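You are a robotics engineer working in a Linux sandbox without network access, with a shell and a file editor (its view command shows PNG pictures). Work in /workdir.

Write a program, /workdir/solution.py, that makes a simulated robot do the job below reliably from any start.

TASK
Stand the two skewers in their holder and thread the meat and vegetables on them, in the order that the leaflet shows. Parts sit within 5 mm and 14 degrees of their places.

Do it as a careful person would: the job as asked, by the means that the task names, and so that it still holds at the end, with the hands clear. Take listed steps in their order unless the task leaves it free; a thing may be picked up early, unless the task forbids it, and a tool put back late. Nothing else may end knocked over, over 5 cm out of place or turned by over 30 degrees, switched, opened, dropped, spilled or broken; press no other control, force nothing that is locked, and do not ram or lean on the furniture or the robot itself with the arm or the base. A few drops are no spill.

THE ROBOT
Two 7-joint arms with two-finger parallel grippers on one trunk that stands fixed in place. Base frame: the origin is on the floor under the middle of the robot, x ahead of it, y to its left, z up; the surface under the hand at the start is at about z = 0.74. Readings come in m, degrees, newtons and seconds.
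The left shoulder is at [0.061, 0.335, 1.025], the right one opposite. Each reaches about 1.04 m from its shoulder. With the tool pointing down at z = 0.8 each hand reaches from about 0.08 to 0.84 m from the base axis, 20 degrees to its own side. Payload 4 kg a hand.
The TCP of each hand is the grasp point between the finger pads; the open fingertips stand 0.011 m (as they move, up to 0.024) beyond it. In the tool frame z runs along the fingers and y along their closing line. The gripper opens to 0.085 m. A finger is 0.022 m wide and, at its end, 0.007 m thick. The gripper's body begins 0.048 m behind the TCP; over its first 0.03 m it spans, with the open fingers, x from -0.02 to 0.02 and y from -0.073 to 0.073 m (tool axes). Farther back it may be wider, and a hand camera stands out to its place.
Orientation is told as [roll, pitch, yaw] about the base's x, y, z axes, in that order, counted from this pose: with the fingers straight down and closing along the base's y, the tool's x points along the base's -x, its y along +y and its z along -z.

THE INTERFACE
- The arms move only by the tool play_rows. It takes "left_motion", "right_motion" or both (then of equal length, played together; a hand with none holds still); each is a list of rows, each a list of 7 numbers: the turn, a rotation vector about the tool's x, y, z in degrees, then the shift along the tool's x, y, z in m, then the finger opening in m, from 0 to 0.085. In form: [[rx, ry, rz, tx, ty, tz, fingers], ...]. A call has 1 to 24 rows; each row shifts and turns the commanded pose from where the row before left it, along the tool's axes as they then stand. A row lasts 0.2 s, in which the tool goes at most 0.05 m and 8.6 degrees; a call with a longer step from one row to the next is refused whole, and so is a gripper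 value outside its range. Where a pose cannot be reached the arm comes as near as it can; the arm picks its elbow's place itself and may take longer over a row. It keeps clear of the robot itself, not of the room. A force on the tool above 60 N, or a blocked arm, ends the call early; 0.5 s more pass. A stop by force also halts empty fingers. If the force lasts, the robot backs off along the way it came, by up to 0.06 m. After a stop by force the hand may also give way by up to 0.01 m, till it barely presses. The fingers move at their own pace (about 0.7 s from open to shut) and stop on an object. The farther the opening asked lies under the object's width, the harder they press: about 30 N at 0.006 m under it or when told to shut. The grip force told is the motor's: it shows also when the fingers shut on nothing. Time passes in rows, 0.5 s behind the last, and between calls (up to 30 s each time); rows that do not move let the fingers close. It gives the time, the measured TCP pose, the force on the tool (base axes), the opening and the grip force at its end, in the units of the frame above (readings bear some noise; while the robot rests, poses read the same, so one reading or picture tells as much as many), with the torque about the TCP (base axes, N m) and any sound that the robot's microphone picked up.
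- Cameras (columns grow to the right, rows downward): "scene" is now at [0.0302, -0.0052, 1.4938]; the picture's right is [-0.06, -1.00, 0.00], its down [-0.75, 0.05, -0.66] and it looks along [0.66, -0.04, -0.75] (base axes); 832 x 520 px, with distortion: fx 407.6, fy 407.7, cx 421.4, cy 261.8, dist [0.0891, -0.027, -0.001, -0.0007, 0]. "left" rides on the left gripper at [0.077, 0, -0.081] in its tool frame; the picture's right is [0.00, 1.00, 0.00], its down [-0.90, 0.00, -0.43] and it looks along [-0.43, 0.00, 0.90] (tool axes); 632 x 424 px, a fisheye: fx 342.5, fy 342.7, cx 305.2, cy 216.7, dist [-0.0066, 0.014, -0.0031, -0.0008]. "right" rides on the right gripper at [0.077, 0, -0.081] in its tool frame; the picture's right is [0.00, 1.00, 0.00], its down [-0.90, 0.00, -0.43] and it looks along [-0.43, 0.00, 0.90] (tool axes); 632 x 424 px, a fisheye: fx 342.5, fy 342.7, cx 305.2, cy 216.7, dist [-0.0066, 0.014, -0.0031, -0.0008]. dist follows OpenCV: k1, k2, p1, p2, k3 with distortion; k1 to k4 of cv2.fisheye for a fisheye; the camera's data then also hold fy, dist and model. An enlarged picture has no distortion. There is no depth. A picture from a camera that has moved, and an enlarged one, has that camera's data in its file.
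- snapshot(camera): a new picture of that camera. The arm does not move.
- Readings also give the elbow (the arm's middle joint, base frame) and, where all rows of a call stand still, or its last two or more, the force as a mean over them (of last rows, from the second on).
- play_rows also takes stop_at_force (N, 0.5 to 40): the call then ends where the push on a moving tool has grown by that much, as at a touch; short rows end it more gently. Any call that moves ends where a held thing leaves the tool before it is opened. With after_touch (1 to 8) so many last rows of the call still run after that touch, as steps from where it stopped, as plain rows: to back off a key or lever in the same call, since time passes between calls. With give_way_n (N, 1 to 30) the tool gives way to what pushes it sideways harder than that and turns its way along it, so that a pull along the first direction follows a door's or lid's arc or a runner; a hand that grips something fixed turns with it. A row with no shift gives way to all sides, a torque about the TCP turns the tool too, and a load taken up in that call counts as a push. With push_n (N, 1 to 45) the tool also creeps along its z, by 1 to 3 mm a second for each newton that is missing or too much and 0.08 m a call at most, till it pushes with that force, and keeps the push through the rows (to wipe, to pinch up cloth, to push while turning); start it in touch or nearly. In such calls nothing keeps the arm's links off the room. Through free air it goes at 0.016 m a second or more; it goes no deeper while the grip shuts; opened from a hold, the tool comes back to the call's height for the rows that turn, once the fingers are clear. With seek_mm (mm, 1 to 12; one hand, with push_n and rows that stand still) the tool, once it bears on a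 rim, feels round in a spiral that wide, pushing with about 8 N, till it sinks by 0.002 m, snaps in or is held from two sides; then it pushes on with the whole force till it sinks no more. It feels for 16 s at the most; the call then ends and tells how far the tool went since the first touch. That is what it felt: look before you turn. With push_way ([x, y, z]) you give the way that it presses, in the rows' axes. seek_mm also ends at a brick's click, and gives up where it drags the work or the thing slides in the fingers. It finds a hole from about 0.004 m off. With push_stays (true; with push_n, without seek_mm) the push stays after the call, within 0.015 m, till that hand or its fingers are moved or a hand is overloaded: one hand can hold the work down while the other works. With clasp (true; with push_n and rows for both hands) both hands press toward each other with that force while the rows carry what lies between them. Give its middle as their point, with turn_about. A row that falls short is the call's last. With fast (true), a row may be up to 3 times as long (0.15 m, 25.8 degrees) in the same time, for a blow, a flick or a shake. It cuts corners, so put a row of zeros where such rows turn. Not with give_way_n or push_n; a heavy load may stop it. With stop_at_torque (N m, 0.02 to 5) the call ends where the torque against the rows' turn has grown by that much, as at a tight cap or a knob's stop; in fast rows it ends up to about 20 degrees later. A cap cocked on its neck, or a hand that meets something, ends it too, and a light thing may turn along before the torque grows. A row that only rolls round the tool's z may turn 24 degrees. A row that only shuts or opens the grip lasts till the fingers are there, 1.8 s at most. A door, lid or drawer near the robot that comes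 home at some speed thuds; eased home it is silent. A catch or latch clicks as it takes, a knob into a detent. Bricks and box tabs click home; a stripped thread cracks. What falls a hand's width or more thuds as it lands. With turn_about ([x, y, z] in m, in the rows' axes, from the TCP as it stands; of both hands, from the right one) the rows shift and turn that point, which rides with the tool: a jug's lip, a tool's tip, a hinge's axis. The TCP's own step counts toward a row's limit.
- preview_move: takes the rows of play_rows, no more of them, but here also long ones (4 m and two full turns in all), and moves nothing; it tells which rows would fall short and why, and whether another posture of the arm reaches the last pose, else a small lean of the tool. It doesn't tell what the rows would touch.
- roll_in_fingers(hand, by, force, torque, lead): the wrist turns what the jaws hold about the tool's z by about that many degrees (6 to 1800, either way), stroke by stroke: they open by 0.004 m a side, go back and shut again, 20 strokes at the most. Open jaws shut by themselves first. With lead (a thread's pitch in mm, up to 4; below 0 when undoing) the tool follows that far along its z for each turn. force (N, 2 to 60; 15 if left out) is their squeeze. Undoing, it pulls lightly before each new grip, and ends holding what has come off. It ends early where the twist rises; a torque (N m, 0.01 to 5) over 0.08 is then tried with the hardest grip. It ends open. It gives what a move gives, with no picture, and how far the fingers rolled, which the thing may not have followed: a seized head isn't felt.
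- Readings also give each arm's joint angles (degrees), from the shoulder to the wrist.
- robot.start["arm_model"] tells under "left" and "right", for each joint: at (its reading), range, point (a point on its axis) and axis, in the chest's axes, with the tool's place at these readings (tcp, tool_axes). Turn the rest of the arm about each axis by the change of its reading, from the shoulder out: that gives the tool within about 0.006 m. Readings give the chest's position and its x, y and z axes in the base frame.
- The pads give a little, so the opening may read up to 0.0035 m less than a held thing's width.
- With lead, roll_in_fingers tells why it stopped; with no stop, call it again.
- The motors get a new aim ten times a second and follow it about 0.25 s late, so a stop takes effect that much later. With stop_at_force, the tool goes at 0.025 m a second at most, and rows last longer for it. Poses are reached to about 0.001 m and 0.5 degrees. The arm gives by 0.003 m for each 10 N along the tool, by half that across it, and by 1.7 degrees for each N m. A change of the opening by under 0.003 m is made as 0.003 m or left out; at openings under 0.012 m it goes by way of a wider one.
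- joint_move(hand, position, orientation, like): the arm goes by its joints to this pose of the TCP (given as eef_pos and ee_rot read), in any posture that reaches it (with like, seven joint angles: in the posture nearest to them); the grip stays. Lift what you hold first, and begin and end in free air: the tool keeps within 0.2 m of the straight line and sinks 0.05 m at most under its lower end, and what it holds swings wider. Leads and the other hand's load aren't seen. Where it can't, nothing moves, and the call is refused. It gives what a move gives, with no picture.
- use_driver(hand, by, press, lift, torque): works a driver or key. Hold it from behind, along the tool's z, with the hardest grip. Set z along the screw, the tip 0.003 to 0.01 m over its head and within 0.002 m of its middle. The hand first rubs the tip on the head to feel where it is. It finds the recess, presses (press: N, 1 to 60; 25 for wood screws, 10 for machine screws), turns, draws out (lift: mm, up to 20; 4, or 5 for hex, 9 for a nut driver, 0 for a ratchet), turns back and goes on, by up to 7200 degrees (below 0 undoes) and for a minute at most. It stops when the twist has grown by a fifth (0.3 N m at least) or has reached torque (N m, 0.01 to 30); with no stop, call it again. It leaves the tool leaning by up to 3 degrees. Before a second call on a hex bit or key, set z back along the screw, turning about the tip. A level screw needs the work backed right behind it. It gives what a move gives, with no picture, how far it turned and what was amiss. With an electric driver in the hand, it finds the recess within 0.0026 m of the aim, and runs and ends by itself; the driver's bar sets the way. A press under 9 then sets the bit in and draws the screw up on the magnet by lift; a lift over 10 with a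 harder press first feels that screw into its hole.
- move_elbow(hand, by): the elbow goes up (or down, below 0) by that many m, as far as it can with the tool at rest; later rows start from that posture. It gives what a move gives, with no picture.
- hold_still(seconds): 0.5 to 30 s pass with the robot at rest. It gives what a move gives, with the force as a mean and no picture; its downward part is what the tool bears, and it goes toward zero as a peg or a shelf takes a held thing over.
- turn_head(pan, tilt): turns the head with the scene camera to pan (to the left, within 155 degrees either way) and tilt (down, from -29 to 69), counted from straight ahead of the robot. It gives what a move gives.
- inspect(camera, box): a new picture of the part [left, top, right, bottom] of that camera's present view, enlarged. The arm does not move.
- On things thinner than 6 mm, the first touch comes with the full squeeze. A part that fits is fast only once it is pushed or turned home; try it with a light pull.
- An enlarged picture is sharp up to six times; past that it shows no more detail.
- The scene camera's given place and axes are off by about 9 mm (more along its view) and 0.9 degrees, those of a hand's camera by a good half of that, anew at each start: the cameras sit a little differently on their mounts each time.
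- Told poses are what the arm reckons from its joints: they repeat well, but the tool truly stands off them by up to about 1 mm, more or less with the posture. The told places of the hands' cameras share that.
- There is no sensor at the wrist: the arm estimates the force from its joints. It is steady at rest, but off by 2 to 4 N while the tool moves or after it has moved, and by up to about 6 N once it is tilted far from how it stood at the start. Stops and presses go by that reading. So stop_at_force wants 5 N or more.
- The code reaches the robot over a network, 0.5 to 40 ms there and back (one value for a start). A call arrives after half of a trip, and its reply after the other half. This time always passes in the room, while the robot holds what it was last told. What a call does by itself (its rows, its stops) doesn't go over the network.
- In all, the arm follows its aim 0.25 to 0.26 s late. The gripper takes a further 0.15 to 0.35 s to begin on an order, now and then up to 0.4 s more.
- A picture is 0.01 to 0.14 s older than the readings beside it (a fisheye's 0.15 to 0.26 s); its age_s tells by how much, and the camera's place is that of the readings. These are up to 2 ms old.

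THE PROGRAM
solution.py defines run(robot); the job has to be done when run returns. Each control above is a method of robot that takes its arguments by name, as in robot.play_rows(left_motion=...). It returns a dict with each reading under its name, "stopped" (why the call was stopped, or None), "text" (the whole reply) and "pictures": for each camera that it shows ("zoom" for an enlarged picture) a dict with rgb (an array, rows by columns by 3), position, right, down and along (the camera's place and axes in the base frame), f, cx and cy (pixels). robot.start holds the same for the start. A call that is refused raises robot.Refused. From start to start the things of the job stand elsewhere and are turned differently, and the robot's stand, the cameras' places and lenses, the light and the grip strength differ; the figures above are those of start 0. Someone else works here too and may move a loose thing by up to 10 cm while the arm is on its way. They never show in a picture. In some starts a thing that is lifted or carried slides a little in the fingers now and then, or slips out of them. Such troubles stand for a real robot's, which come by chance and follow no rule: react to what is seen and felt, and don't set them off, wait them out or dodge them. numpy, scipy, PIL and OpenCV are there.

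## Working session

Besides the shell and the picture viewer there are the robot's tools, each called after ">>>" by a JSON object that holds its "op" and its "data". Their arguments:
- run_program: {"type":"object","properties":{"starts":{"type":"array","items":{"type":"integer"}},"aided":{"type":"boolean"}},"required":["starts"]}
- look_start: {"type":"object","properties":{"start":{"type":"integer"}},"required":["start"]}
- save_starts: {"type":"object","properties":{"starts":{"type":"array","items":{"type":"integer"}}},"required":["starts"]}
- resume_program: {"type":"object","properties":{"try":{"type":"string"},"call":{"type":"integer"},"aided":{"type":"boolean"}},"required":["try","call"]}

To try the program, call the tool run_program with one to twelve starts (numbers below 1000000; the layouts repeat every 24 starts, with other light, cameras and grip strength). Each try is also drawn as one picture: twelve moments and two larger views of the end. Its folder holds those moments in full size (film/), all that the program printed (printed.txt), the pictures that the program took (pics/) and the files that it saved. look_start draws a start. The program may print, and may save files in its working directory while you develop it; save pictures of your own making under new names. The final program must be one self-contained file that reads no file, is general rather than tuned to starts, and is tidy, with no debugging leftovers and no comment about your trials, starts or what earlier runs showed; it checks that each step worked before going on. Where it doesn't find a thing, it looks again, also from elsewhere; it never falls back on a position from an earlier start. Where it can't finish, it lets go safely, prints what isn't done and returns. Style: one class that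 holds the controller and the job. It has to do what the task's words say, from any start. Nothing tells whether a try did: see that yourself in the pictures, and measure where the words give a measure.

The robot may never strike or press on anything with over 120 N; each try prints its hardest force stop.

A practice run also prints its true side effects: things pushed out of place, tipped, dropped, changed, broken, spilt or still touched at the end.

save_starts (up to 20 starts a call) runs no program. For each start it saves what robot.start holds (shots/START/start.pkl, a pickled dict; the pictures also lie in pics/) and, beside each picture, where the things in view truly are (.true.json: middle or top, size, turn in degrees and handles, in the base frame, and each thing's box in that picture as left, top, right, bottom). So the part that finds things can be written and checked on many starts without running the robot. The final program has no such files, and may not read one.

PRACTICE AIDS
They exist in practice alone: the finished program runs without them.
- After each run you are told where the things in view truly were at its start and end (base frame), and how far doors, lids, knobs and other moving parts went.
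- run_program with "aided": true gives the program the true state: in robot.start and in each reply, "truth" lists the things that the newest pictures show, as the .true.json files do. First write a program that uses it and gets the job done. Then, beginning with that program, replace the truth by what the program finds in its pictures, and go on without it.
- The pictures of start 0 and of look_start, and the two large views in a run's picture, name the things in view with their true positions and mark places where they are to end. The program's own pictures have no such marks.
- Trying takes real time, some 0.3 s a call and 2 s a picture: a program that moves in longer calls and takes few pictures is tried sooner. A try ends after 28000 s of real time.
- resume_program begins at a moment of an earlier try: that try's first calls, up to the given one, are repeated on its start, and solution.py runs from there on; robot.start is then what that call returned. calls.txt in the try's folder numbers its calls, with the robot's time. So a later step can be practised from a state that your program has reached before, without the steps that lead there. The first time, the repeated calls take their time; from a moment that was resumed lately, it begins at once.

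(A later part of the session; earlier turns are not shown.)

>>> {"op": "run_program", "data": {"starts": [7,12,19,22,6,30,14,16,65,47], "aided": true}}

```text
start 7: the program ran to its end; ended at 65 s after 48 calls; force stops 0; side effects: none; picture: runs/032_start7/film.png
truly, at the start (base frame, m): beech-handled skewer middle [0.556, -0.203, 0.759], turned 180.0 degrees; beech-handled skewer middle [0.604, -0.203, 0.759], turned -180.0 degrees; lamb cube middle [0.734, -0.227, 0.76], turned 24.0 degrees; onion chunk middle [0.661, -0.224, 0.749], turned -92.0 degrees; lamb cube middle [0.766, -0.063, 0.754], turned -80.0 degrees; pepper chunk middle [0.535, -0.547, 0.762], turned 77.0 degrees; lamb cube middle [0.583, -0.052, 0.754], turned 90.0 degrees; chicken cube middle [0.774, -0.166, 0.756], turned -131.0 degrees; pepper chunk middle [0.571, -0.606, 0.762], turned 86.0 degrees; chicken cube middle [0.605, 0.24, 0.757], turned 5.0 degrees; small tomato middle [0.814, -0.645, 0.756], turned -42.0 degrees; chicken cube middle [0.824, 0.197, 0.758], turned -8.0 degrees; white prep board middle [0.69, 0.111, 0.746], turned -84.0 degrees; blue prep board middle [0.657, -0.519, 0.746], turned -99.0 degrees
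truly, at the end (base frame, m): beech-handled skewer middle [0.556, -0.203, 0.759], turned 180.0 degrees; beech-handled skewer middle [0.604, -0.203, 0.759], turned -180.0 degrees; lamb cube middle [0.734, -0.227, 0.76], turned 24.0 degrees; onion chunk middle [0.661, -0.224, 0.749], turned -92.0 degrees; lamb cube middle [0.766, -0.063, 0.754], turned -80.0 degrees; pepper chunk middle [0.535, -0.547, 0.762], turned 77.0 degrees; lamb cube middle [0.583, -0.052, 0.754], turned 90.0 degrees; chicken cube middle [0.774, -0.166, 0.756], turned -131.0 degrees; pepper chunk middle [0.571, -0.606, 0.762], turned 86.0 degrees; chicken cube middle [0.605, 0.24, 0.757], turned 5.0 degrees; small tomato middle [0.817, -0.647, 0.756], turned -39.0 degrees; chicken cube middle [0.824, 0.197, 0.758], turned -8.0 degrees; blue prep board middle [0.657, -0.519, 0.746], turned -99.0 degrees; white prep board middle [0.69, 0.111, 0.746], turned -84.0 degrees; skewer leaflet middle [0.971, -0.258, 0.873], turned -96.0 degrees
[138.   0.  60.] 134 31.2/13 31.2/12 31.2/12 31.2/12 30.8/10 31.2/11 31.2/8 30.8/9 shut 20.2

start 12: the program ran to its end; ended at 63 s after 47 calls; force stops 0; side effects: none; picture: runs/032_start12/film.png
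truly, at the start (base frame, m): beech-handled skewer middle [0.556, -0.103, 0.759], turned 180.0 degrees; beech-handled skewer middle [0.604, -0.103, 0.759], turned -180.0 degrees; lamb cube middle [0.701, -0.07, 0.76], turned 120.0 degrees; onion chunk middle [0.647, -0.372, 0.761], turned -51.0 degrees; lamb cube middle [0.646, 0.287, 0.766], turned 173.0 degrees; pepper chunk middle [0.585, -0.373, 0.762], turned 39.0 degrees; lamb cube middle [0.766, 0.336, 0.766], turned -48.0 degrees; chicken cube middle [0.749, 0.142, 0.765], turned 69.0 degrees; pepper chunk middle [0.648, -0.483, 0.762], turned 108.0 degrees; chicken cube middle [0.507, 0.06, 0.754], turned 4.0 degrees; small tomato middle [0.672, -0.228, 0.755], turned -47.0 degrees; chicken cube middle [0.78, 0.271, 0.765], turned -75.0 degrees; white prep board middle [0.658, 0.232, 0.746], turned -87.0 degrees
truly, at the end (base frame, m): beech-handled skewer middle [0.556, -0.103, 0.759], turned 180.0 degrees; beech-handled skewer middle [0.604, -0.103, 0.759], turned -180.0 degrees; lamb cube middle [0.701, -0.07, 0.76], turned 120.0 degrees; onion chunk middle [0.647, -0.372, 0.761], turned -51.0 degrees; lamb cube middle [0.646, 0.287, 0.766], turned 173.0 degrees; pepper chunk middle [0.585, -0.373, 0.762], turned 39.0 degrees; lamb cube middle [0.766, 0.336, 0.766], turned -48.0 degrees; chicken cube middle [0.749, 0.142, 0.765], turned 69.0 degrees; pepper chunk middle [0.648, -0.483, 0.762], turned 108.0 degrees; chicken cube middle [0.507, 0.06, 0.754], turned 4.0 degrees; small tomato middle [0.674, -0.225, 0.755], turned -47.0 degrees; chicken cube middle [0.78, 0.271, 0.765], turned -75.0 degrees; blue prep board middle [0.678, -0.377, 0.746], turned -97.0 degrees; skewer leaflet middle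 [0.963, -0.144, 0.873], turned -93.0 degrees; white prep board middle [0.658, 0.232, 0.746], turned -87.0 degrees
[223.   0.  60.] 0 31.1/10 31.5/10 31.5/9 31.1/10 31.1/11 31.1/11 31.1/10 31.1/9 shut 23.6

start 19: the program ran to its end; ended at 63 s after 44 calls; force stops 0; side effects: none; picture: runs/032_start19/film.png
truly, at the start (base frame, m): beech-handled skewer middle [0.556, -0.103, 0.759], turned 180.0 degrees; beech-handled skewer middle [0.604, -0.103, 0.759], turned -180.0 degrees; lamb cube middle [0.796, -0.162, 0.754], turned 152.0 degrees; onion chunk middle [0.783, -0.333, 0.761], turned -39.0 degrees; lamb cube middle [0.554, 0.304, 0.766], turned -119.0 degrees; pepper chunk middle [0.714, -0.19, 0.756], turned 89.0 degrees; lamb cube middle [0.69, -0.031, 0.76], turned 111.0 degrees; chicken cube middle [0.698, 0.101, 0.759], turned 53.0 degrees; pepper chunk middle [0.567, -0.55, 0.762], turned -92.0 degrees; chicken cube middle [0.652, 0.038, 0.754], turned 120.0 degrees; small tomato middle [0.67, -0.242, 0.755], turned 4.0 degrees; chicken cube middle [0.732, -0.1, 0.76], turned -139.0 degrees; white prep board middle [0.644, 0.229, 0.746], turned -82.0 degrees; blue prep board middle [0.673, -0.438, 0.746], turned -91.0 degrees
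truly, at the end (base frame, m): beech-handled skewer middle [0.556, -0.103, 0.759], turned 180.0 degrees; beech-handled skewer middle [0.604, -0.103, 0.759], turned -180.0 degrees; lamb cube middle [0.796, -0.162, 0.754], turned 152.0 degrees; onion chunk middle [0.783, -0.333, 0.761], turned -39.0 degrees; lamb cube middle [0.554, 0.304, 0.766], turned -119.0 degrees; pepper chunk middle [0.714, -0.19, 0.756], turned 89.0 degrees; lamb cube middle [0.69, -0.031, 0.76], turned 111.0 degrees; chicken cube middle [0.698, 0.101, 0.759], turned 53.0 degrees; pepper chunk middle [0.567, -0.55, 0.762], turned -92.0 degrees; chicken cube middle [0.652, 0.038, 0.754], turned 120.0 degrees; small tomato middle [0.67, -0.24, 0.755], turned 2.0 degrees; chicken cube middle [0.732, -0.1, 0.76], turned -139.0 degrees; blue prep board middle [0.673, -0.438, 0.746], turned -91.0 degrees; white prep board middle [0.644, 0.229, 0.746], turned -82.0 degrees; skewer leaflet middle [0.957, -0.071, 0.873], turned -85.0 degrees
[274.   0.  60.] 0 31.6/11 31.6/10 31.6/10 31.6/11 31.2/11 31.6/11 31.6/10 31.2/10 shut 25.2

start 22: the program crashed; ended at 16 s after 7 calls; force stops 0; side effects: none; picture: runs/032_start22/film.png
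truly, at the start (base frame, m): beech-handled skewer middle [0.556, -0.103, 0.759], turned 180.0 degrees; beech-handled skewer middle [0.604, -0.103, 0.759], turned -180.0 degrees; lamb cube middle [0.698, -0.062, 0.76], turned 97.0 degrees; onion chunk middle [0.669, 0.002, 0.752], turned -178.0 degrees; lamb cube middle [0.604, 0.262, 0.766], turned -18.0 degrees; pepper chunk middle [0.502, -0.425, 0.75], turned 43.0 degrees; lamb cube middle [0.689, -0.12, 0.76], turned 56.0 degrees; chicken cube middle [0.752, 0.273, 0.765], turned 176.0 degrees; pepper chunk middle [0.743, -0.236, 0.75], turned 178.0 degrees; chicken cube middle [0.786, 0.008, 0.754], turned 140.0 degrees; small tomato middle [0.78, -0.087, 0.755], turned -56.0 degrees; chicken cube middle [0.681, 0.348, 0.754], turned 179.0 degrees; blue prep board middle [0.647, -0.37, 0.746], turned -91.0 degrees; white prep board middle [0.685, 0.19, 0.746], turned -90.0 degrees
truly, at the end (base frame, m): beech-handled skewer middle [0.556, -0.103, 0.759], turned 180.0 degrees; beech-handled skewer middle [0.604, -0.103, 0.759], turned -180.0 degrees; lamb cube middle [0.698, -0.062, 0.76], turned 97.0 degrees; onion chunk middle [0.669, 0.002, 0.752], turned -178.0 degrees; lamb cube middle [0.604, 0.262, 0.766], turned -18.0 degrees; pepper chunk middle [0.502, -0.425, 0.75], turned 43.0 degrees; lamb cube middle [0.689, -0.12, 0.76], turned 56.0 degrees; chicken cube middle [0.752, 0.273, 0.765], turned 176.0 degrees; pepper chunk middle [0.743, -0.236, 0.75], turned 178.0 degrees; chicken cube middle [0.786, 0.008, 0.754], turned 140.0 degrees; small tomato middle [0.78, -0.087, 0.755], turned -56.0 degrees; chicken cube middle [0.681, 0.348, 0.754], turned 179.0 degrees; blue prep board middle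 [0.647, -0.37, 0.746], turned -91.0 degrees; white prep board middle [0.685, 0.19, 0.746], turned -90.0 degrees; skewer leaflet middle [0.959, -0.152, 0.873], turned -89.0 degrees
Traceback (most recent call last):
  File "solution.py", line 1641, in run
    g = next(g for g in G if g and g.hold > .003 and c.dip('right', g.pose, gripper(.043)))
StopIteration

start 6: the program ran to its end; ended at 63 s after 46 calls; force stops 0; side effects: none; picture: runs/032_start6/film.png
truly, at the start (base frame, m): beech-handled skewer middle [0.556, -0.103, 0.759], turned 180.0 degrees; beech-handled skewer middle [0.604, -0.103, 0.759], turned -180.0 degrees; lamb cube middle [0.516, 0.114, 0.766], turned -150.0 degrees; onion chunk middle [0.692, -0.322, 0.761], turned -13.0 degrees; lamb cube middle [0.714, 0.244, 0.766], turned 108.0 degrees; pepper chunk middle [0.551, -0.41, 0.752], turned -138.0 degrees; lamb cube middle [0.656, 0.195, 0.766], turned 164.0 degrees; chicken cube middle [0.751, -0.064, 0.76], turned -34.0 degrees; pepper chunk middle [0.81, -0.239, 0.75], turned -13.0 degrees; chicken cube middle [0.639, 0.123, 0.765], turned -78.0 degrees; small tomato middle [0.782, -0.544, 0.766], turned 161.0 degrees; chicken cube middle [0.688, -0.075, 0.76], turned 118.0 degrees; white prep board middle [0.636, 0.197, 0.746], turned -92.0 degrees; blue prep board middle [0.691, -0.44, 0.746], turned -94.0 degrees
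truly, at the end (base frame, m): beech-handled skewer middle [0.556, -0.103, 0.759], turned 180.0 degrees; beech-handled skewer middle [0.604, -0.103, 0.759], turned -180.0 degrees; lamb cube middle [0.516, 0.114, 0.766], turned -150.0 degrees; onion chunk middle [0.692, -0.322, 0.761], turned -13.0 degrees; lamb cube middle [0.714, 0.244, 0.766], turned 108.0 degrees; pepper chunk middle [0.551, -0.41, 0.752], turned -138.0 degrees; lamb cube middle [0.656, 0.195, 0.766], turned 164.0 degrees; chicken cube middle [0.751, -0.064, 0.76], turned -34.0 degrees; pepper chunk middle [0.81, -0.239, 0.75], turned -13.0 degrees; chicken cube middle [0.639, 0.123, 0.765], turned -78.0 degrees; small tomato middle [0.784, -0.545, 0.766], turned 160.0 degrees; chicken cube middle [0.688, -0.075, 0.76], turned 118.0 degrees; blue prep board middle [0.691, -0.44, 0.746], turned -94.0 degrees; white prep board middle [0.636, 0.197, 0.746], turned -92.0 degrees; skewer leaflet middle [0.904, 0.016, 0.873], turned -90.0 degrees
[161.   0.  60.] 0 32.4/10 32.4/9 32.4/9 32.4/10 32.4/9 32.4/10 32.4/10 32.4/9 shut 18.5

start 30: the program ran to its end; ended at 61 s after 45 calls; force stops 0; side effects: none; picture: runs/032_start30/film.png
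truly, at the start (base frame, m): beech-handled skewer middle [0.556, -0.103, 0.759], turned 180.0 degrees; beech-handled skewer middle [0.604, -0.103, 0.759], turned -180.0 degrees; lamb cube middle [0.516, 0.114, 0.766], turned -150.0 degrees; onion chunk middle [0.692, -0.322, 0.761], turned -13.0 degrees; lamb cube middle [0.714, 0.244, 0.766], turned 108.0 degrees; pepper chunk middle [0.551, -0.41, 0.752], turned -138.0 degrees; lamb cube middle [0.656, 0.195, 0.766], turned 164.0 degrees; chicken cube middle [0.751, -0.064, 0.76], turned -34.0 degrees; pepper chunk middle [0.81, -0.239, 0.75], turned -13.0 degrees; chicken cube middle [0.639, 0.123, 0.765], turned -78.0 degrees; small tomato middle [0.782, -0.544, 0.766], turned 161.0 degrees; chicken cube middle [0.688, -0.075, 0.76], turned 118.0 degrees; white prep board middle [0.636, 0.197, 0.746], turned -92.0 degrees; blue prep board middle [0.691, -0.44, 0.746], turned -94.0 degrees
truly, at the end (base frame, m): beech-handled skewer middle [0.556, -0.103, 0.759], turned 180.0 degrees; beech-handled skewer middle [0.604, -0.103, 0.759], turned -180.0 degrees; lamb cube middle [0.516, 0.114, 0.766], turned -150.0 degrees; onion chunk middle [0.692, -0.322, 0.761], turned -13.0 degrees; lamb cube middle [0.714, 0.244, 0.766], turned 108.0 degrees; pepper chunk middle [0.551, -0.41, 0.752], turned -138.0 degrees; lamb cube middle [0.656, 0.195, 0.766], turned 164.0 degrees; chicken cube middle [0.751, -0.064, 0.76], turned -34.0 degrees; pepper chunk middle [0.81, -0.239, 0.75], turned -13.0 degrees; chicken cube middle [0.639, 0.123, 0.765], turned -78.0 degrees; small tomato middle [0.785, -0.546, 0.766], turned 161.0 degrees; chicken cube middle [0.688, -0.075, 0.76], turned 118.0 degrees; blue prep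 board middle [0.691, -0.44, 0.746], turned -94.0 degrees; white prep board middle [0.636, 0.197, 0.746], turned -92.0 degrees; skewer leaflet middle [0.904, 0.016, 0.873], turned -90.0 degrees
[161.   0.  60.] 0 31.6/12 31.2/14 31.6/13 31.6/12 31.6/12 31.6/12 31.6/12 31.6/12 shut 24.4

start 14: the program ran to its end; ended at 61 s after 46 calls; force stops 0; side effects: none; picture: runs/032_start14/film.png
truly, at the start (base frame, m): beech-handled skewer middle [0.556, -0.103, 0.759], turned 180.0 degrees; beech-handled skewer middle [0.604, -0.103, 0.759], turned -180.0 degrees; lamb cube middle [0.673, 0.232, 0.766], turned 111.0 degrees; onion chunk middle [0.712, -0.436, 0.761], turned 154.0 degrees; lamb cube middle [0.7, 0.358, 0.754], turned 68.0 degrees; pepper chunk middle [0.594, -0.269, 0.75], turned -142.0 degrees; lamb cube middle [0.695, 0.134, 0.766], turned 132.0 degrees; chicken cube middle [0.801, 0.299, 0.765], turned -172.0 degrees; pepper chunk middle [0.753, -0.072, 0.756], turned -121.0 degrees; chicken cube middle [0.58, 0.232, 0.765], turned 135.0 degrees; small tomato middle [0.712, -0.505, 0.766], turned 122.0 degrees; chicken cube middle [0.616, 0.293, 0.765], turned -126.0 degrees; white prep board middle [0.69, 0.216, 0.746], turned -96.0 degrees; blue prep board middle [0.684, -0.422, 0.746], turned -98.0 degrees
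truly, at the end (base frame, m): beech-handled skewer middle [0.556, -0.103, 0.759], turned 180.0 degrees; beech-handled skewer middle [0.604, -0.103, 0.759], turned -180.0 degrees; lamb cube middle [0.673, 0.232, 0.766], turned 111.0 degrees; onion chunk middle [0.712, -0.436, 0.761], turned 154.0 degrees; lamb cube middle [0.7, 0.358, 0.754], turned 68.0 degrees; pepper chunk middle [0.594, -0.269, 0.75], turned -142.0 degrees; lamb cube middle [0.695, 0.134, 0.766], turned 132.0 degrees; chicken cube middle [0.801, 0.299, 0.765], turned -172.0 degrees; pepper chunk middle [0.753, -0.072, 0.756], turned -121.0 degrees; chicken cube middle [0.58, 0.232, 0.765], turned 135.0 degrees; small tomato middle [0.715, -0.504, 0.766], turned 121.0 degrees; chicken cube middle [0.616, 0.293, 0.765], turned -126.0 degrees; blue prep board middle [0.684, -0.422, 0.746], turned -98.0 degrees; white prep board middle [0.69, 0.216, 0.746], turned -96.0 degrees
[212.   0.  60.] 0 32.0/13 32.0/13 32.0/12 32.0/13 32.0/13 32.0/13 32.0/13 32.0/13 shut 32.8

start 16: the program ran to its end; ended at 60 s after 45 calls; force stops 0; side effects: sk tomato0 broken; picture: runs/032_start16/film.png
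truly, at the start (base frame, m): beech-handled skewer middle [0.556, -0.103, 0.759], turned 180.0 degrees; beech-handled skewer middle [0.604, -0.103, 0.759], turned -180.0 degrees; lamb cube middle [0.837, 0.246, 0.754], turned -49.0 degrees; onion chunk middle [0.816, -0.105, 0.749], turned 170.0 degrees; lamb cube middle [0.653, 0.147, 0.766], turned 159.0 degrees; pepper chunk middle [0.759, -0.458, 0.762], turned -92.0 degrees; lamb cube middle [0.51, 0.089, 0.754], turned 28.0 degrees; chicken cube middle [0.588, 0.078, 0.754], turned -65.0 degrees; pepper chunk middle [0.672, -0.303, 0.762], turned -106.0 degrees; chicken cube middle [0.566, 0.298, 0.765], turned 173.0 degrees; small tomato middle [0.674, -0.516, 0.766], turned -109.0 degrees; chicken cube middle [0.742, 0.148, 0.765], turned 116.0 degrees; white prep board middle [0.649, 0.223, 0.746], turned -88.0 degrees
truly, at the end (base frame, m): beech-handled skewer middle [0.556, -0.103, 0.759], turned 180.0 degrees; beech-handled skewer middle [0.604, -0.103, 0.759], turned -180.0 degrees; lamb cube middle [0.837, 0.246, 0.754], turned -49.0 degrees; onion chunk middle [0.816, -0.105, 0.749], turned 170.0 degrees; lamb cube middle [0.653, 0.147, 0.766], turned 159.0 degrees; pepper chunk middle [0.759, -0.458, 0.762], turned -92.0 degrees; lamb cube middle [0.51, 0.089, 0.754], turned 28.0 degrees; chicken cube middle [0.588, 0.078, 0.754], turned -65.0 degrees; pepper chunk middle [0.672, -0.303, 0.762], turned -106.0 degrees; chicken cube middle [0.566, 0.298, 0.765], turned 173.0 degrees; small tomato middle [0.677, -0.517, 0.766], turned -110.0 degrees; chicken cube middle [0.742, 0.148, 0.765], turned 116.0 degrees; blue prep board middle [0.672, -0.414, 0.746], turned -102.0 degrees; white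 prep board middle [0.649, 0.223, 0.746], turned -88.0 degrees
[161.   0.  60.] 0 30.8/13 30.4/12 31.6/0! 28.4/6 28.4/6 28.4/6 28.4/5 28.4/5 shut 35.0

start 65: the program ran to its end; ended at 63 s after 46 calls; force stops 0; side effects: none; picture: runs/032_start65/film.png
truly, at the start (base frame, m): beech-handled skewer middle [0.556, -0.203, 0.759], turned 180.0 degrees; beech-handled skewer middle [0.604, -0.203, 0.759], turned -180.0 degrees; lamb cube middle [0.65, 0.229, 0.754], turned -132.0 degrees; onion chunk middle [0.675, -0.544, 0.761], turned -77.0 degrees; lamb cube middle [0.734, 0.237, 0.754], turned -112.0 degrees; pepper chunk middle [0.78, -0.492, 0.762], turned -139.0 degrees; lamb cube middle [0.634, -0.055, 0.757], turned -138.0 degrees; chicken cube middle [0.676, -0.059, 0.755], turned 10.0 degrees; pepper chunk middle [0.772, -0.39, 0.75], turned -163.0 degrees; chicken cube middle [0.744, -0.184, 0.76], turned 24.0 degrees; small tomato middle [0.59, -0.585, 0.766], turned 136.0 degrees; chicken cube middle [0.501, 0.1, 0.753], turned 3.0 degrees; blue prep board middle [0.678, -0.51, 0.746], turned -106.0 degrees; white prep board middle [0.685, 0.09, 0.746], turned -90.0 degrees
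truly, at the end (base frame, m): beech-handled skewer middle [0.556, -0.203, 0.759], turned 180.0 degrees; beech-handled skewer middle [0.604, -0.203, 0.759], turned -180.0 degrees; lamb cube middle [0.65, 0.229, 0.754], turned -132.0 degrees; onion chunk middle [0.675, -0.544, 0.761], turned -77.0 degrees; lamb cube middle [0.734, 0.237, 0.754], turned -112.0 degrees; pepper chunk middle [0.78, -0.492, 0.762], turned -139.0 degrees; lamb cube middle [0.634, -0.055, 0.757], turned -138.0 degrees; chicken cube middle [0.676, -0.059, 0.755], turned 10.0 degrees; pepper chunk middle [0.772, -0.39, 0.75], turned -163.0 degrees; chicken cube middle [0.744, -0.184, 0.76], turned 24.0 degrees; small tomato middle [0.592, -0.588, 0.766], turned 136.0 degrees; chicken cube middle [0.501, 0.1, 0.753], turned 3.0 degrees; blue prep board middle [0.678, -0.51, 0.746], turned -106.0 degrees; white prep board middle [0.685, 0.09, 0.746], turned -90.0 degrees
[136.   0.  60.] 0 32.1/14 31.6/13 32.1/14 32.1/14 32.1/14 32.1/14 32.1/13 32.1/13 shut 21.8

start 47: the program ran to its end; ended at 61 s after 44 calls; force stops 0; side effects: none; picture: runs/032_start47/film.png
truly, at the start (base frame, m): beech-handled skewer middle [0.556, -0.103, 0.759], turned 180.0 degrees; beech-handled skewer middle [0.604, -0.103, 0.759], turned -180.0 degrees; lamb cube middle [0.806, -0.043, 0.754], turned 114.0 degrees; onion chunk middle [0.532, -0.465, 0.761], turned 114.0 degrees; lamb cube middle [0.649, 0.034, 0.755], turned 172.0 degrees; pepper chunk middle [0.695, -0.493, 0.762], turned -50.0 degrees; lamb cube middle [0.498, 0.18, 0.754], turned -121.0 degrees; chicken cube middle [0.582, 0.298, 0.765], turned -112.0 degrees; pepper chunk middle [0.73, -0.091, 0.756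], turned -116.0 degrees; chicken cube middle [0.781, 0.273, 0.765], turned -6.0 degrees; small tomato middle [0.786, -0.241, 0.755], turned 1.0 degrees; chicken cube middle [0.571, 0.114, 0.765], turned 163.0 degrees; white prep board middle [0.648, 0.186, 0.746], turned -96.0 degrees; blue prep board middle [0.651, -0.416, 0.746], turned -96.0 degrees
truly, at the end (base frame, m): beech-handled skewer middle [0.556, -0.103, 0.759], turned 180.0 degrees; beech-handled skewer middle [0.604, -0.103, 0.759], turned -180.0 degrees; lamb cube middle [0.806, -0.043, 0.754], turned 114.0 degrees; onion chunk middle [0.532, -0.465, 0.761], turned 114.0 degrees; lamb cube middle [0.649, 0.034, 0.755], turned 172.0 degrees; pepper chunk middle [0.695, -0.493, 0.762], turned -50.0 degrees; lamb cube middle [0.498, 0.18, 0.754], turned -121.0 degrees; chicken cube middle [0.582, 0.298, 0.765], turned -112.0 degrees; pepper chunk middle [0.73, -0.091, 0.756], turned -116.0 degrees; chicken cube middle [0.781, 0.273, 0.765], turned -6.0 degrees; small tomato middle [0.788, -0.242, 0.755], turned 0.0 degrees; chicken cube middle [0.571, 0.114, 0.765], turned 163.0 degrees; skewer leaflet middle [0.977, -0.176, 0.873], turned -85.0 degrees; blue prep board middle [0.651, -0.416, 0.746], turned -96.0 degrees; white prep board middle [0.648, 0.186, 0.746], turned -96.0 degrees
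[181.   0.  15.] 0 32.4/12 32.0/13 32.4/12 32.0/13 32.4/12 32.4/13 32.4/11 32.0/13 shut 23.8
```

```bash
cd /workdir && wc -l src/core.py && sed -n 1,420p src/core.py
```

```text
1630 src/core.py
"""Stands the two skewers in their holder and threads the food on them, layer by layer.

Lengths are in metres and angles in degrees. A pose is [x, y, z, yaw, roll, tilt]: at yaw 180 the
hand's camera faces away from the robot, and a positive tilt leans the fingers to the camera's side.
"""
from itertools import islice, product
from types import SimpleNamespace

import cv2
import numpy as np
from scipy.optimize import least_squares
from scipy.signal import fftconvolve
from scipy.spatial.transform import Rotation

# The leaflet's order, from the guard up. Each hand serves the skewer on its own side.
RECIPE = {'left': ('lamb', 'onion', 'lamb', 'pepper', 'lamb'),
          'right': ('chicken', 'pepper', 'chicken', 'tomato', 'chicken')}
SIDE = {'left': 1, 'right': -1}
OTHER = {'left': 'right', 'right': 'left'}

# Food: half sizes (along the slot, across it, along the hole) and the roundness of the outline.
FOOD = {'lamb': (np.array([.0170, .0148, .0140]), 1.26),
        'chicken': (np.array([.0175, .0152, .0135]), 1.37),
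        'pepper': (np.array([.0154, .0161, .0100]), 1.55),
        'onion': (np.array([.0163, .0152, .0090]), 1.40),
        'tomato': (np.array([.0170, .0170, .0145]), 1.70)}
SLOT = np.array([.00345, .00166])

# Colours as stretches of log chroma round white: direction, least and greatest strength.
COLOURS = {'plain': (0, 0, .02), 'table': (-76, .11, .17), 'blue': (134, .4, .8),
           'rest': (-45, .28, .36), 'handle': (-56, .40, .55), 'chicken': (-66, .42, 1.),
           'yellow': (-76, .8, 1.5), 'lamb': (-2, .35, 1.3), 'tomato': (-29, .85, 1.5),
           'pepper': (-129, .35, 1.4), 'onion': (43, .17, 1.2)}
SHADED = {'lamb': 'rest', 'tomato': 'lamb', 'chicken': 'handle'}
WHITE_FROM_TABLE = np.array([-.03, .12])
UNSEEN = 255

# Heights, and sizes of the holder and the skewers.
TABLE = .74
REST, PLATE, BOARD, BARS, RIM = TABLE + .004, TABLE + .006, TABLE + .012, TABLE + .022, TABLE + .041
SOCKET_OFFSET = .06
HANDLE, HANDLE_RADIUS, GUARD, GRIP_AT, LENGTH = .052, .007, .061, .085, .214
BLADE_WIDE, BLADE_THIN = .006, .0025
TIP = PLATE + LENGTH
LEAFLET_WIDTH, LEAFLET_SLOPE = .43, 2.1
WALL = .71

# The robot.
SHOULDER = {hand: np.array([.061, .335 * side, 1.025]) for hand, side in SIDE.items()}
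UPPER_ARM, FOREARM, WRIST = .42, .314, .3095
CAMERA_PLACE = np.array([.0775, 0, -.081])
CAMERA_LEAN = 25.5
STRAIGHT = np.array([0., 15, 0, 105, 0, 0, 0])
ELBOW_PLAY = .07
OPEN = .085
PAD = .011
PINCH = 5.5
THREAD_TILT = 60
HOVER = .045

# The left hand's poses for calibrating: x and y from the holder, height, yaw from straight ahead, tilt.
TOUR = ((-.1, .12, .14, 40, 22), (-.14, .06, .16, 0, 5), (-.14, .08, .14, -55, 20), (-.05, .12, .12, -100, 50),
        (-.16, .1, .15, -120, 0), (-.16, .12, .16, -160, -10))

# The map of the table.
CELL = .002
MAP_ORIGIN = np.array([.36, -.9])
MAP = np.stack(np.meshgrid(np.arange(340), np.arange(900), indexing='ij'), -1) * CELL + MAP_ORIGIN

UP = np.array([0., 0, 1])
DOWN_AXES = np.diag([-1., 1, -1])


def unit(vector):
    return vector / np.linalg.norm(vector)


def spin(axis, degrees):
    return cv2.Rodrigues(np.radians(degrees) * np.asarray(axis, float))[0]


def bearing(vector):
    return np.degrees(np.arctan2(vector[1], vector[0]))


def angle(a, b):
    return np.degrees(np.arccos(np.clip(unit(a) @ unit(b), -1, 1)))


def near_turn(degrees, centre):
    return centre + (degrees - centre + 180) % 360 - 180


def axes(pose):
    """The tool's axes at a pose, as columns."""
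    return spin(UP, pose[3]) @ spin((1, 0, 0), pose[4]) @ spin((0, 1, 0), pose[5]) @ DOWN_AXES


def make_pose(position, tool_axes, near_yaw):
    yaw, roll, tilt = Rotation.from_matrix(tool_axes @ DOWN_AXES).as_euler('ZXY', degrees=True)
    return np.r_[position, near_turn(yaw, near_yaw), roll, tilt]


def shifted(pose, shift):
    return np.r_[pose[:3] + shift, pose[3:]]


def subdivide(way, length, degrees):
    poses = [way[0]]
    for a, b in zip(way, way[1:]):
        count = int(max(np.linalg.norm((b - a)[:3]) / length, np.linalg.norm((b - a)[3:]) / degrees)) + 1
        poses += list(np.linspace(a, b, count + 1)[1:])
    return poses


def fingertip(width):
    """How far the fingertips stand beyond the TCP at an opening."""
    return np.sqrt(.05715 ** 2 - (width / 2 - .005) ** 2) - .0324


def lattice(low, high, spacing):
    lines = [np.linspace(a, b, int(np.ceil((b - a) / spacing)) + 1) for a, b in zip(low, high)]
    return np.stack(np.meshgrid(*lines), -1).reshape(-1, len(lines))


def gripper(opening, closed=None):
    """Points all over the hand, in the tool's frame, as it shuts from one opening to another."""
    inner, outer = (closed or opening) / 2, opening / 2
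    tip = fingertip(2 * inner)
    half = np.vstack([lattice((-PAD, inner, tip - .012), (PAD, outer + .008, tip), .0045),
                      lattice((-PAD, inner, tip - .04), (PAD, outer + .014, tip - .018), .0075),
                      lattice((-.019, inner, tip - .052), (.019, outer + .026, tip - .04), .013),
                      lattice((-.02, 0, -.08), (.02, .063 + outer / 4, -.04), .02),
                      lattice((-.038, 0, -.14), (.038, .04, -.08), .026),
                      lattice((-.053, 0, -.125), (-.053, .02, -.085), .02),
                      lattice((.066, 0, -.115), (.098, .016, -.073), .022),
                      lattice((.035, 0, -.17), (.088, .048, -.135), .027),
                      lattice((-.05, 0, -.36), (.05, .05, -.17), .034)])
    return np.vstack([half, half * (1, -1, 1)])


def extent(kind, directions):
    """How far a piece reaches from its middle along directions given in its own frame."""
    half, power = FOOD[kind]
    return (np.abs(directions * half) ** power).sum(-1) ** (1 / power)


def crossing(origins, directions):
    """The point nearest to several rays."""
    across = [np.eye(3) - np.outer(d, d) for d in directions]
    return np.linalg.solve(sum(across), sum(a @ o for a, o in zip(across, origins)))


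def project(view, points):
    local = (np.asarray(points) - view.place) @ view.axes
    x, y, z = np.moveaxis(local, -1, 0)
    if view.model == 'fisheye':
        radius = np.hypot(x, y) + 1e-12
        off = np.arctan2(radius, z)
        gain = off * np.polyval([*view.dist[::-1], 1], off ** 2) / radius
        x, y = x * gain, y * gain
    else:
        x, y = x / np.maximum(z, 1e-6), y / np.maximum(z, 1e-6)
        if view.model:
            k1, k2, p1, p2, k3 = view.dist
            r2 = np.minimum(x * x + y * y, 2.5)
            gain = np.polyval([k3, k2, k1, 1], r2)
            x, y = (x * gain + 2 * p1 * x * y + p2 * (r2 + 2 * x * x),
                    y * gain + 2 * p2 * x * y + p1 * (r2 + 2 * y * y))
    return np.stack([x, y], -1) * view.focal + view.centre


def ray(view, pixel):
    """The line of sight through a pixel of an enlarged picture."""
    return view.axes @ unit(np.r_[(pixel - view.centre) / view.focal, 1])


def at_height(origin, direction, z):
    return origin + direction * (z - origin[2]) / direction[2]


def lifted(xy, z):
    return np.concatenate([xy, np.full(xy.shape[:-1] + (1,), z)], -1)


def sample(view, image, points, smooth=True, outside=0):
    """What a picture shows at a grid of points."""
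    pixels = project(view, points).astype(np.float32)
    mode = cv2.INTER_LINEAR if smooth else cv2.INTER_NEAREST
    return cv2.remap(image, pixels[..., 0], pixels[..., 1], mode, borderValue=outside)


def chroma(rgb):
    logs = np.log(rgb + np.float32(4))
    return logs[..., (0, 2)] - logs[..., 1:2]


def classify(rgb, white):
    tint = chroma(cv2.GaussianBlur(rgb.astype(np.float32), (0, 0), 1.2)) - white.astype(np.float32)
    tint = tint[..., 0] + 1j * tint[..., 1]
    distances = []
    for direction, least, most in COLOURS.values():
        along = tint * np.complex64(np.exp(-1j * np.radians(direction)))
        distances.append(np.abs(along - along.real.clip(least, most)))
    return np.argmin(distances, 0).astype(np.uint8)


def coloured(classes, *names):
    return np.isin(classes, [list(COLOURS).index(name) for name in names]).astype(np.uint8)


def disc(radius):
    size = 2 * max(1, round(radius)) + 1
    return cv2.getStructuringElement(cv2.MORPH_ELLIPSE, (size, size))


def opened(mask, radius):
    return cv2.morphologyEx(mask, cv2.MORPH_OPEN, disc(radius))


def closed(mask, radius):
    return cv2.morphologyEx(mask, cv2.MORPH_CLOSE, disc(radius))


def blobs(mask):
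    """Outlines of a mask's regions, the largest first."""
    found = cv2.findContours(mask, cv2.RETR_EXTERNAL, cv2.CHAIN_APPROX_NONE)[0]
    return sorted((outline[:, 0] for outline in found), key=cv2.contourArea, reverse=True)


def filled(shape, outline):
    return cv2.fillConvexPoly(np.zeros(shape, np.uint8), cv2.convexHull(np.int32(np.round(outline))), 1)


def cells(xy):
    """Column and row of places on the map."""
    return ((np.asarray(xy)[..., :2] - MAP_ORIGIN) / CELL)[..., ::-1]


def places(column_row):
    return np.asarray(column_row)[..., ::-1] * CELL + MAP_ORIGIN


def lookup(chart, points):
    index = np.rint(cells(points)).astype(int)
    return chart[index[..., 1].clip(0, chart.shape[0] - 1), index[..., 0].clip(0, chart.shape[1] - 1)]


def footprint(points, radius=0):
    """The map's cells within a radius of the hull of some places."""
    ring = radius * np.array([(np.cos(a), np.sin(a)) for a in np.arange(16) * np.pi / 8])
    corners = np.atleast_2d(points)[:, None, :2] + ring
    return filled(MAP.shape[:2], cells(corners.reshape(-1, 2))) > 0


def clearance(heights, pose, body):
    points = pose[:3] + body @ axes(pose).T
    return (points[:, 2] - lookup(heights, points)).min()


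def tangents(view, outline, count, within=None):
    """Outward normals of planes through the camera that touch an outline, where it isn't cut off."""
    turns = np.arange(count) * 2 * np.pi / count
    directions = np.c_[np.cos(turns), np.sin(turns)]
    reach = (outline - view.centre) / view.focal @ directions.T
    normals = np.c_[directions, -reach.max(0) - .5 / view.focal[0]]
    normals = normals / np.linalg.norm(normals, axis=1)[:, None] @ view.axes.T
    if within is None:
        return normals
    touch = outline[reach.argmax(0)]
    return normals[cv2.erode(within, disc(3), borderValue=0)[touch[:, 1], touch[:, 0]] > 0]


def gaps(planes, point):
    """Signed distances of a point from planes given as pairs of a camera's place and normals."""
    return np.concatenate([normals @ (point - place) for place, normals in planes])


def stripe(view, start, end, widths, span):
    """Looks for a thin bar near a line; gives its strength and the point at its middle."""
    middle = (start + end) / 2
    across = unit(np.cross(end - start, middle - view.place))
    step = .0001
    offsets = np.arange(-span - .005, span + .005, step)
    points = np.linspace(start, end, 40)[:, None] + offsets[:, None] * across
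    strip = np.log(sample(view, view.rgb, points) + np.float32(8))
    edges = np.linalg.norm(np.gradient(cv2.GaussianBlur(strip, (0, 0), 2.2, sigmaY=2), axis=1), axis=2)
    best = (0, middle)
    for width in widths:
        count = round(width / step)
        scores = np.sqrt(np.sqrt(edges[:, count:] * edges[:, :-count])).mean(0)
        centres = (offsets[count:] + offsets[:-count]) / 2
        scores[np.abs(centres) > span] = 0
        if scores.max() ** 2 / step / 1000 > best[0]:
            best = (scores.max() ** 2 / step / 1000, middle + centres[scores.argmax()] * across)
    return best


class Cook:
    """The robot's controller and the job. A step that fails raises RuntimeError and is tried anew."""

    def __init__(self, robot):
        self.robot = robot
        self.now = robot.start
        self.arms = robot.start['arm_model']
        self.chest = np.array(robot.start['chest position'])
        self.lenses = dict(robot.start['pictures'])
        leaning = spin((0, 1, 0), -CAMERA_LEAN) @ spin(UP, 90)
        self.mounts = {'left': (CAMERA_PLACE, leaning), 'right': (CAMERA_PLACE, leaning),
                       'scene': (np.zeros(3), np.eye(3))}
        self.whites = {}
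        self.opening = {hand: OPEN for hand in SIDE}
        self.yaw = {hand: 180 - side * self.joints(hand)[6] for hand, side in SIDE.items()}
        self.parked = {}
        self.raised = {hand: STRAIGHT for hand in SIDE}
        self.holder = None
        self.sockets = {}
        self.occupied = set()
        self.standing = set()
        self.unchecked = set()
        self.blades = {}
        self.threaded = {hand: [] for hand in SIDE}
        self.held = {}
        self.ground = np.full(MAP.shape[:2], TABLE, np.float32)
        self.pieces = []
        self.laid = {}
        self.skewers = []
        self.failures = 0
        self.random = np.random.default_rng(0)

    # ---- Arms ----------------------------------------------------------------------------------

    def joints(self, hand):
        return np.array(self.now[hand + '_joint angles'], float)

    def pose(self, hand):
        turned = Rotation.from_euler('xyz', self.now[hand + '_ee_rot'], degrees=True).as_matrix()
        return make_pose(self.now[hand + '_eef_pos'], turned @ DOWN_AXES, self.yaw[hand])

    @staticmethod
    def easy_yaw(hand, position):
        """The yaw at which the wrist is untwisted."""
        return 180 + bearing(position - SHOULDER[hand])

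    def kinematics(self, hand, joints):
        """The TCP, the tool's axes, the Jacobian and the elbow at some joint angles."""
        arm = self.arms[hand]
        turned, moved, lines = np.eye(3), self.chest, []
        for axis, point, change in zip(arm['axis'], arm['point'], joints - arm['at']):
            axis, point = turned @ axis, turned @ point + moved
            lines.append((axis, point))
            turn = spin(axis, change)
            turned, moved = turn @ turned, turn @ (moved - point) + point
        tcp = turned @ arm['tcp'] + moved
        directions, points = np.array(lines).transpose(1, 0, 2)
        jacobian = np.vstack([np.cross(directions, tcp - points).T, directions.T])
        return tcp, turned @ np.transpose(arm['tool_axes']), jacobian, points[3]

    @staticmethod
    def top_elbow(hand, wrist):
        """Where the elbow is when it is as high as it can be."""
        distance = min(np.linalg.norm(wrist - SHOULDER[hand]), UPPER_ARM + FOREARM - .001)
        along = unit(wrist - SHOULDER[hand])
        foot = (UPPER_ARM ** 2 - FOREARM ** 2 + distance ** 2) / (2 * distance)
        return SHOULDER[hand] + along * foot + unit(UP - along * along[2]) * np.sqrt(UPPER_ARM ** 2 - foot ** 2)

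    def off_walls(self, point, margin):
        return self.holder is None or abs(point[1] - self.holder[1]) < WALL - margin

    def comfortable(self, hand, pose):
        """A quick test of whether the arm is likely to reach a pose."""
        fingers = axes(pose)[:, 2]
        wrist = pose[:3] - WRIST * fingers
        return (.31 < np.linalg.norm(wrist - SHOULDER[hand]) < .715 and self.off_walls(wrist, .14)
                and abs(pose[3] - self.easy_yaw(hand, wrist)) < 160
                and angle(wrist - self.top_elbow(hand, wrist), fingers) < 108)

    def rehearse(self, hand, joints, way, raising=False):
        """Follows a way with the least joint motion, as the arm does, if need be raising the elbow at
        each of its poses. Gives the steps with their joint angles, or None if a joint comes near its
        stop or the arm near a wall or the parked other arm."""
        low, high = np.transpose(self.arms[hand]['range']) + [[6, 6, 6, 15, 6, 6, 6], [-6] * 7]
        other = self.parking(OTHER[hand])
        other_wrist = other[:3] - WRIST * axes(other)[:, 2]
        other_arm = np.vstack([np.linspace(other[:3], other_wrist, 5),
                               np.linspace(other_wrist, self.top_elbow(OTHER[hand], other_wrist), 5)])
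        chances = [(way[0], True)] * 20 if raising and np.abs(joints - self.raised[hand]).max() > 1 else []
        for a, b in zip(way, way[1:]):
            chances += [(pose, False) for pose in subdivide([a, b], .042, 7)[1:]] + [(b, True)] * 20 * raising
        elbow = self.kinematics(hand, joints)[3]
        steps = [SimpleNamespace(pose=way[0], joints=joints, elbow=elbow, swung=False)]
        for pose, may_swing in chances:
            wrist, before = pose[:3] - WRIST * axes(pose)[:, 2], elbow
            rise = self.top_elbow(hand, wrist) - elbow
            if may_swing and not (np.linalg.norm(rise) > .058 if steps[-1].swung
                                  else np.linalg.norm(rise) > ELBOW_PLAY and abs(joints[5]) > 6):
                continue
            for aim, swing in (((steps[-1].pose + pose) / 2, may_swing), (pose, False), (pose, False)):
                tcp, tool_axes, jacobian, elbow = self.kinematics(hand, joints)
                inverse = np.linalg.solve(jacobian @ jacobian.T + 1e-5 * np.eye(6), jacobian).T
                error = np.r_[aim[:3] - tcp, cv2.Rodrigues(axes(aim) @ tool_axes.T)[0][:, 0]]
                joints = joints + np.degrees(inverse @ error)
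                if swing:
                    gain = np.r_[np.cross(jacobian[3:, :3].T, elbow - SHOULDER[hand]) @ rise, np.zeros(4)]
                    joints = joints + 8 * unit(gain - inverse @ jacobian @ gain)
            own = np.array([pose[:3], (pose[:3] + wrist) / 2, wrist, elbow])
            outward = (elbow[1] - before[1]) * SIDE[hand] > .001
            if (np.linalg.norm(error[:3]) > .004 or (joints < low).any() or (joints > high).any()
                    or elbow[2] < 1 or (outward and not self.off_walls(elbow, .11))
                    or (self.holder is not None
                        and np.linalg.norm(own[:, None] - other_arm, axis=2).min() < .15)):
                return None
            if may_swing and steps[-1].swung:
                steps.pop()
            steps.append(SimpleNamespace(pose=pose, joints=joints, elbow=elbow, swung=may_swing))
        return steps

    def ways(self, hand, start, goal, detours):
        """Ways between two poses: straight, over what is in between, then with detours."""
        def at(pose, z):
```

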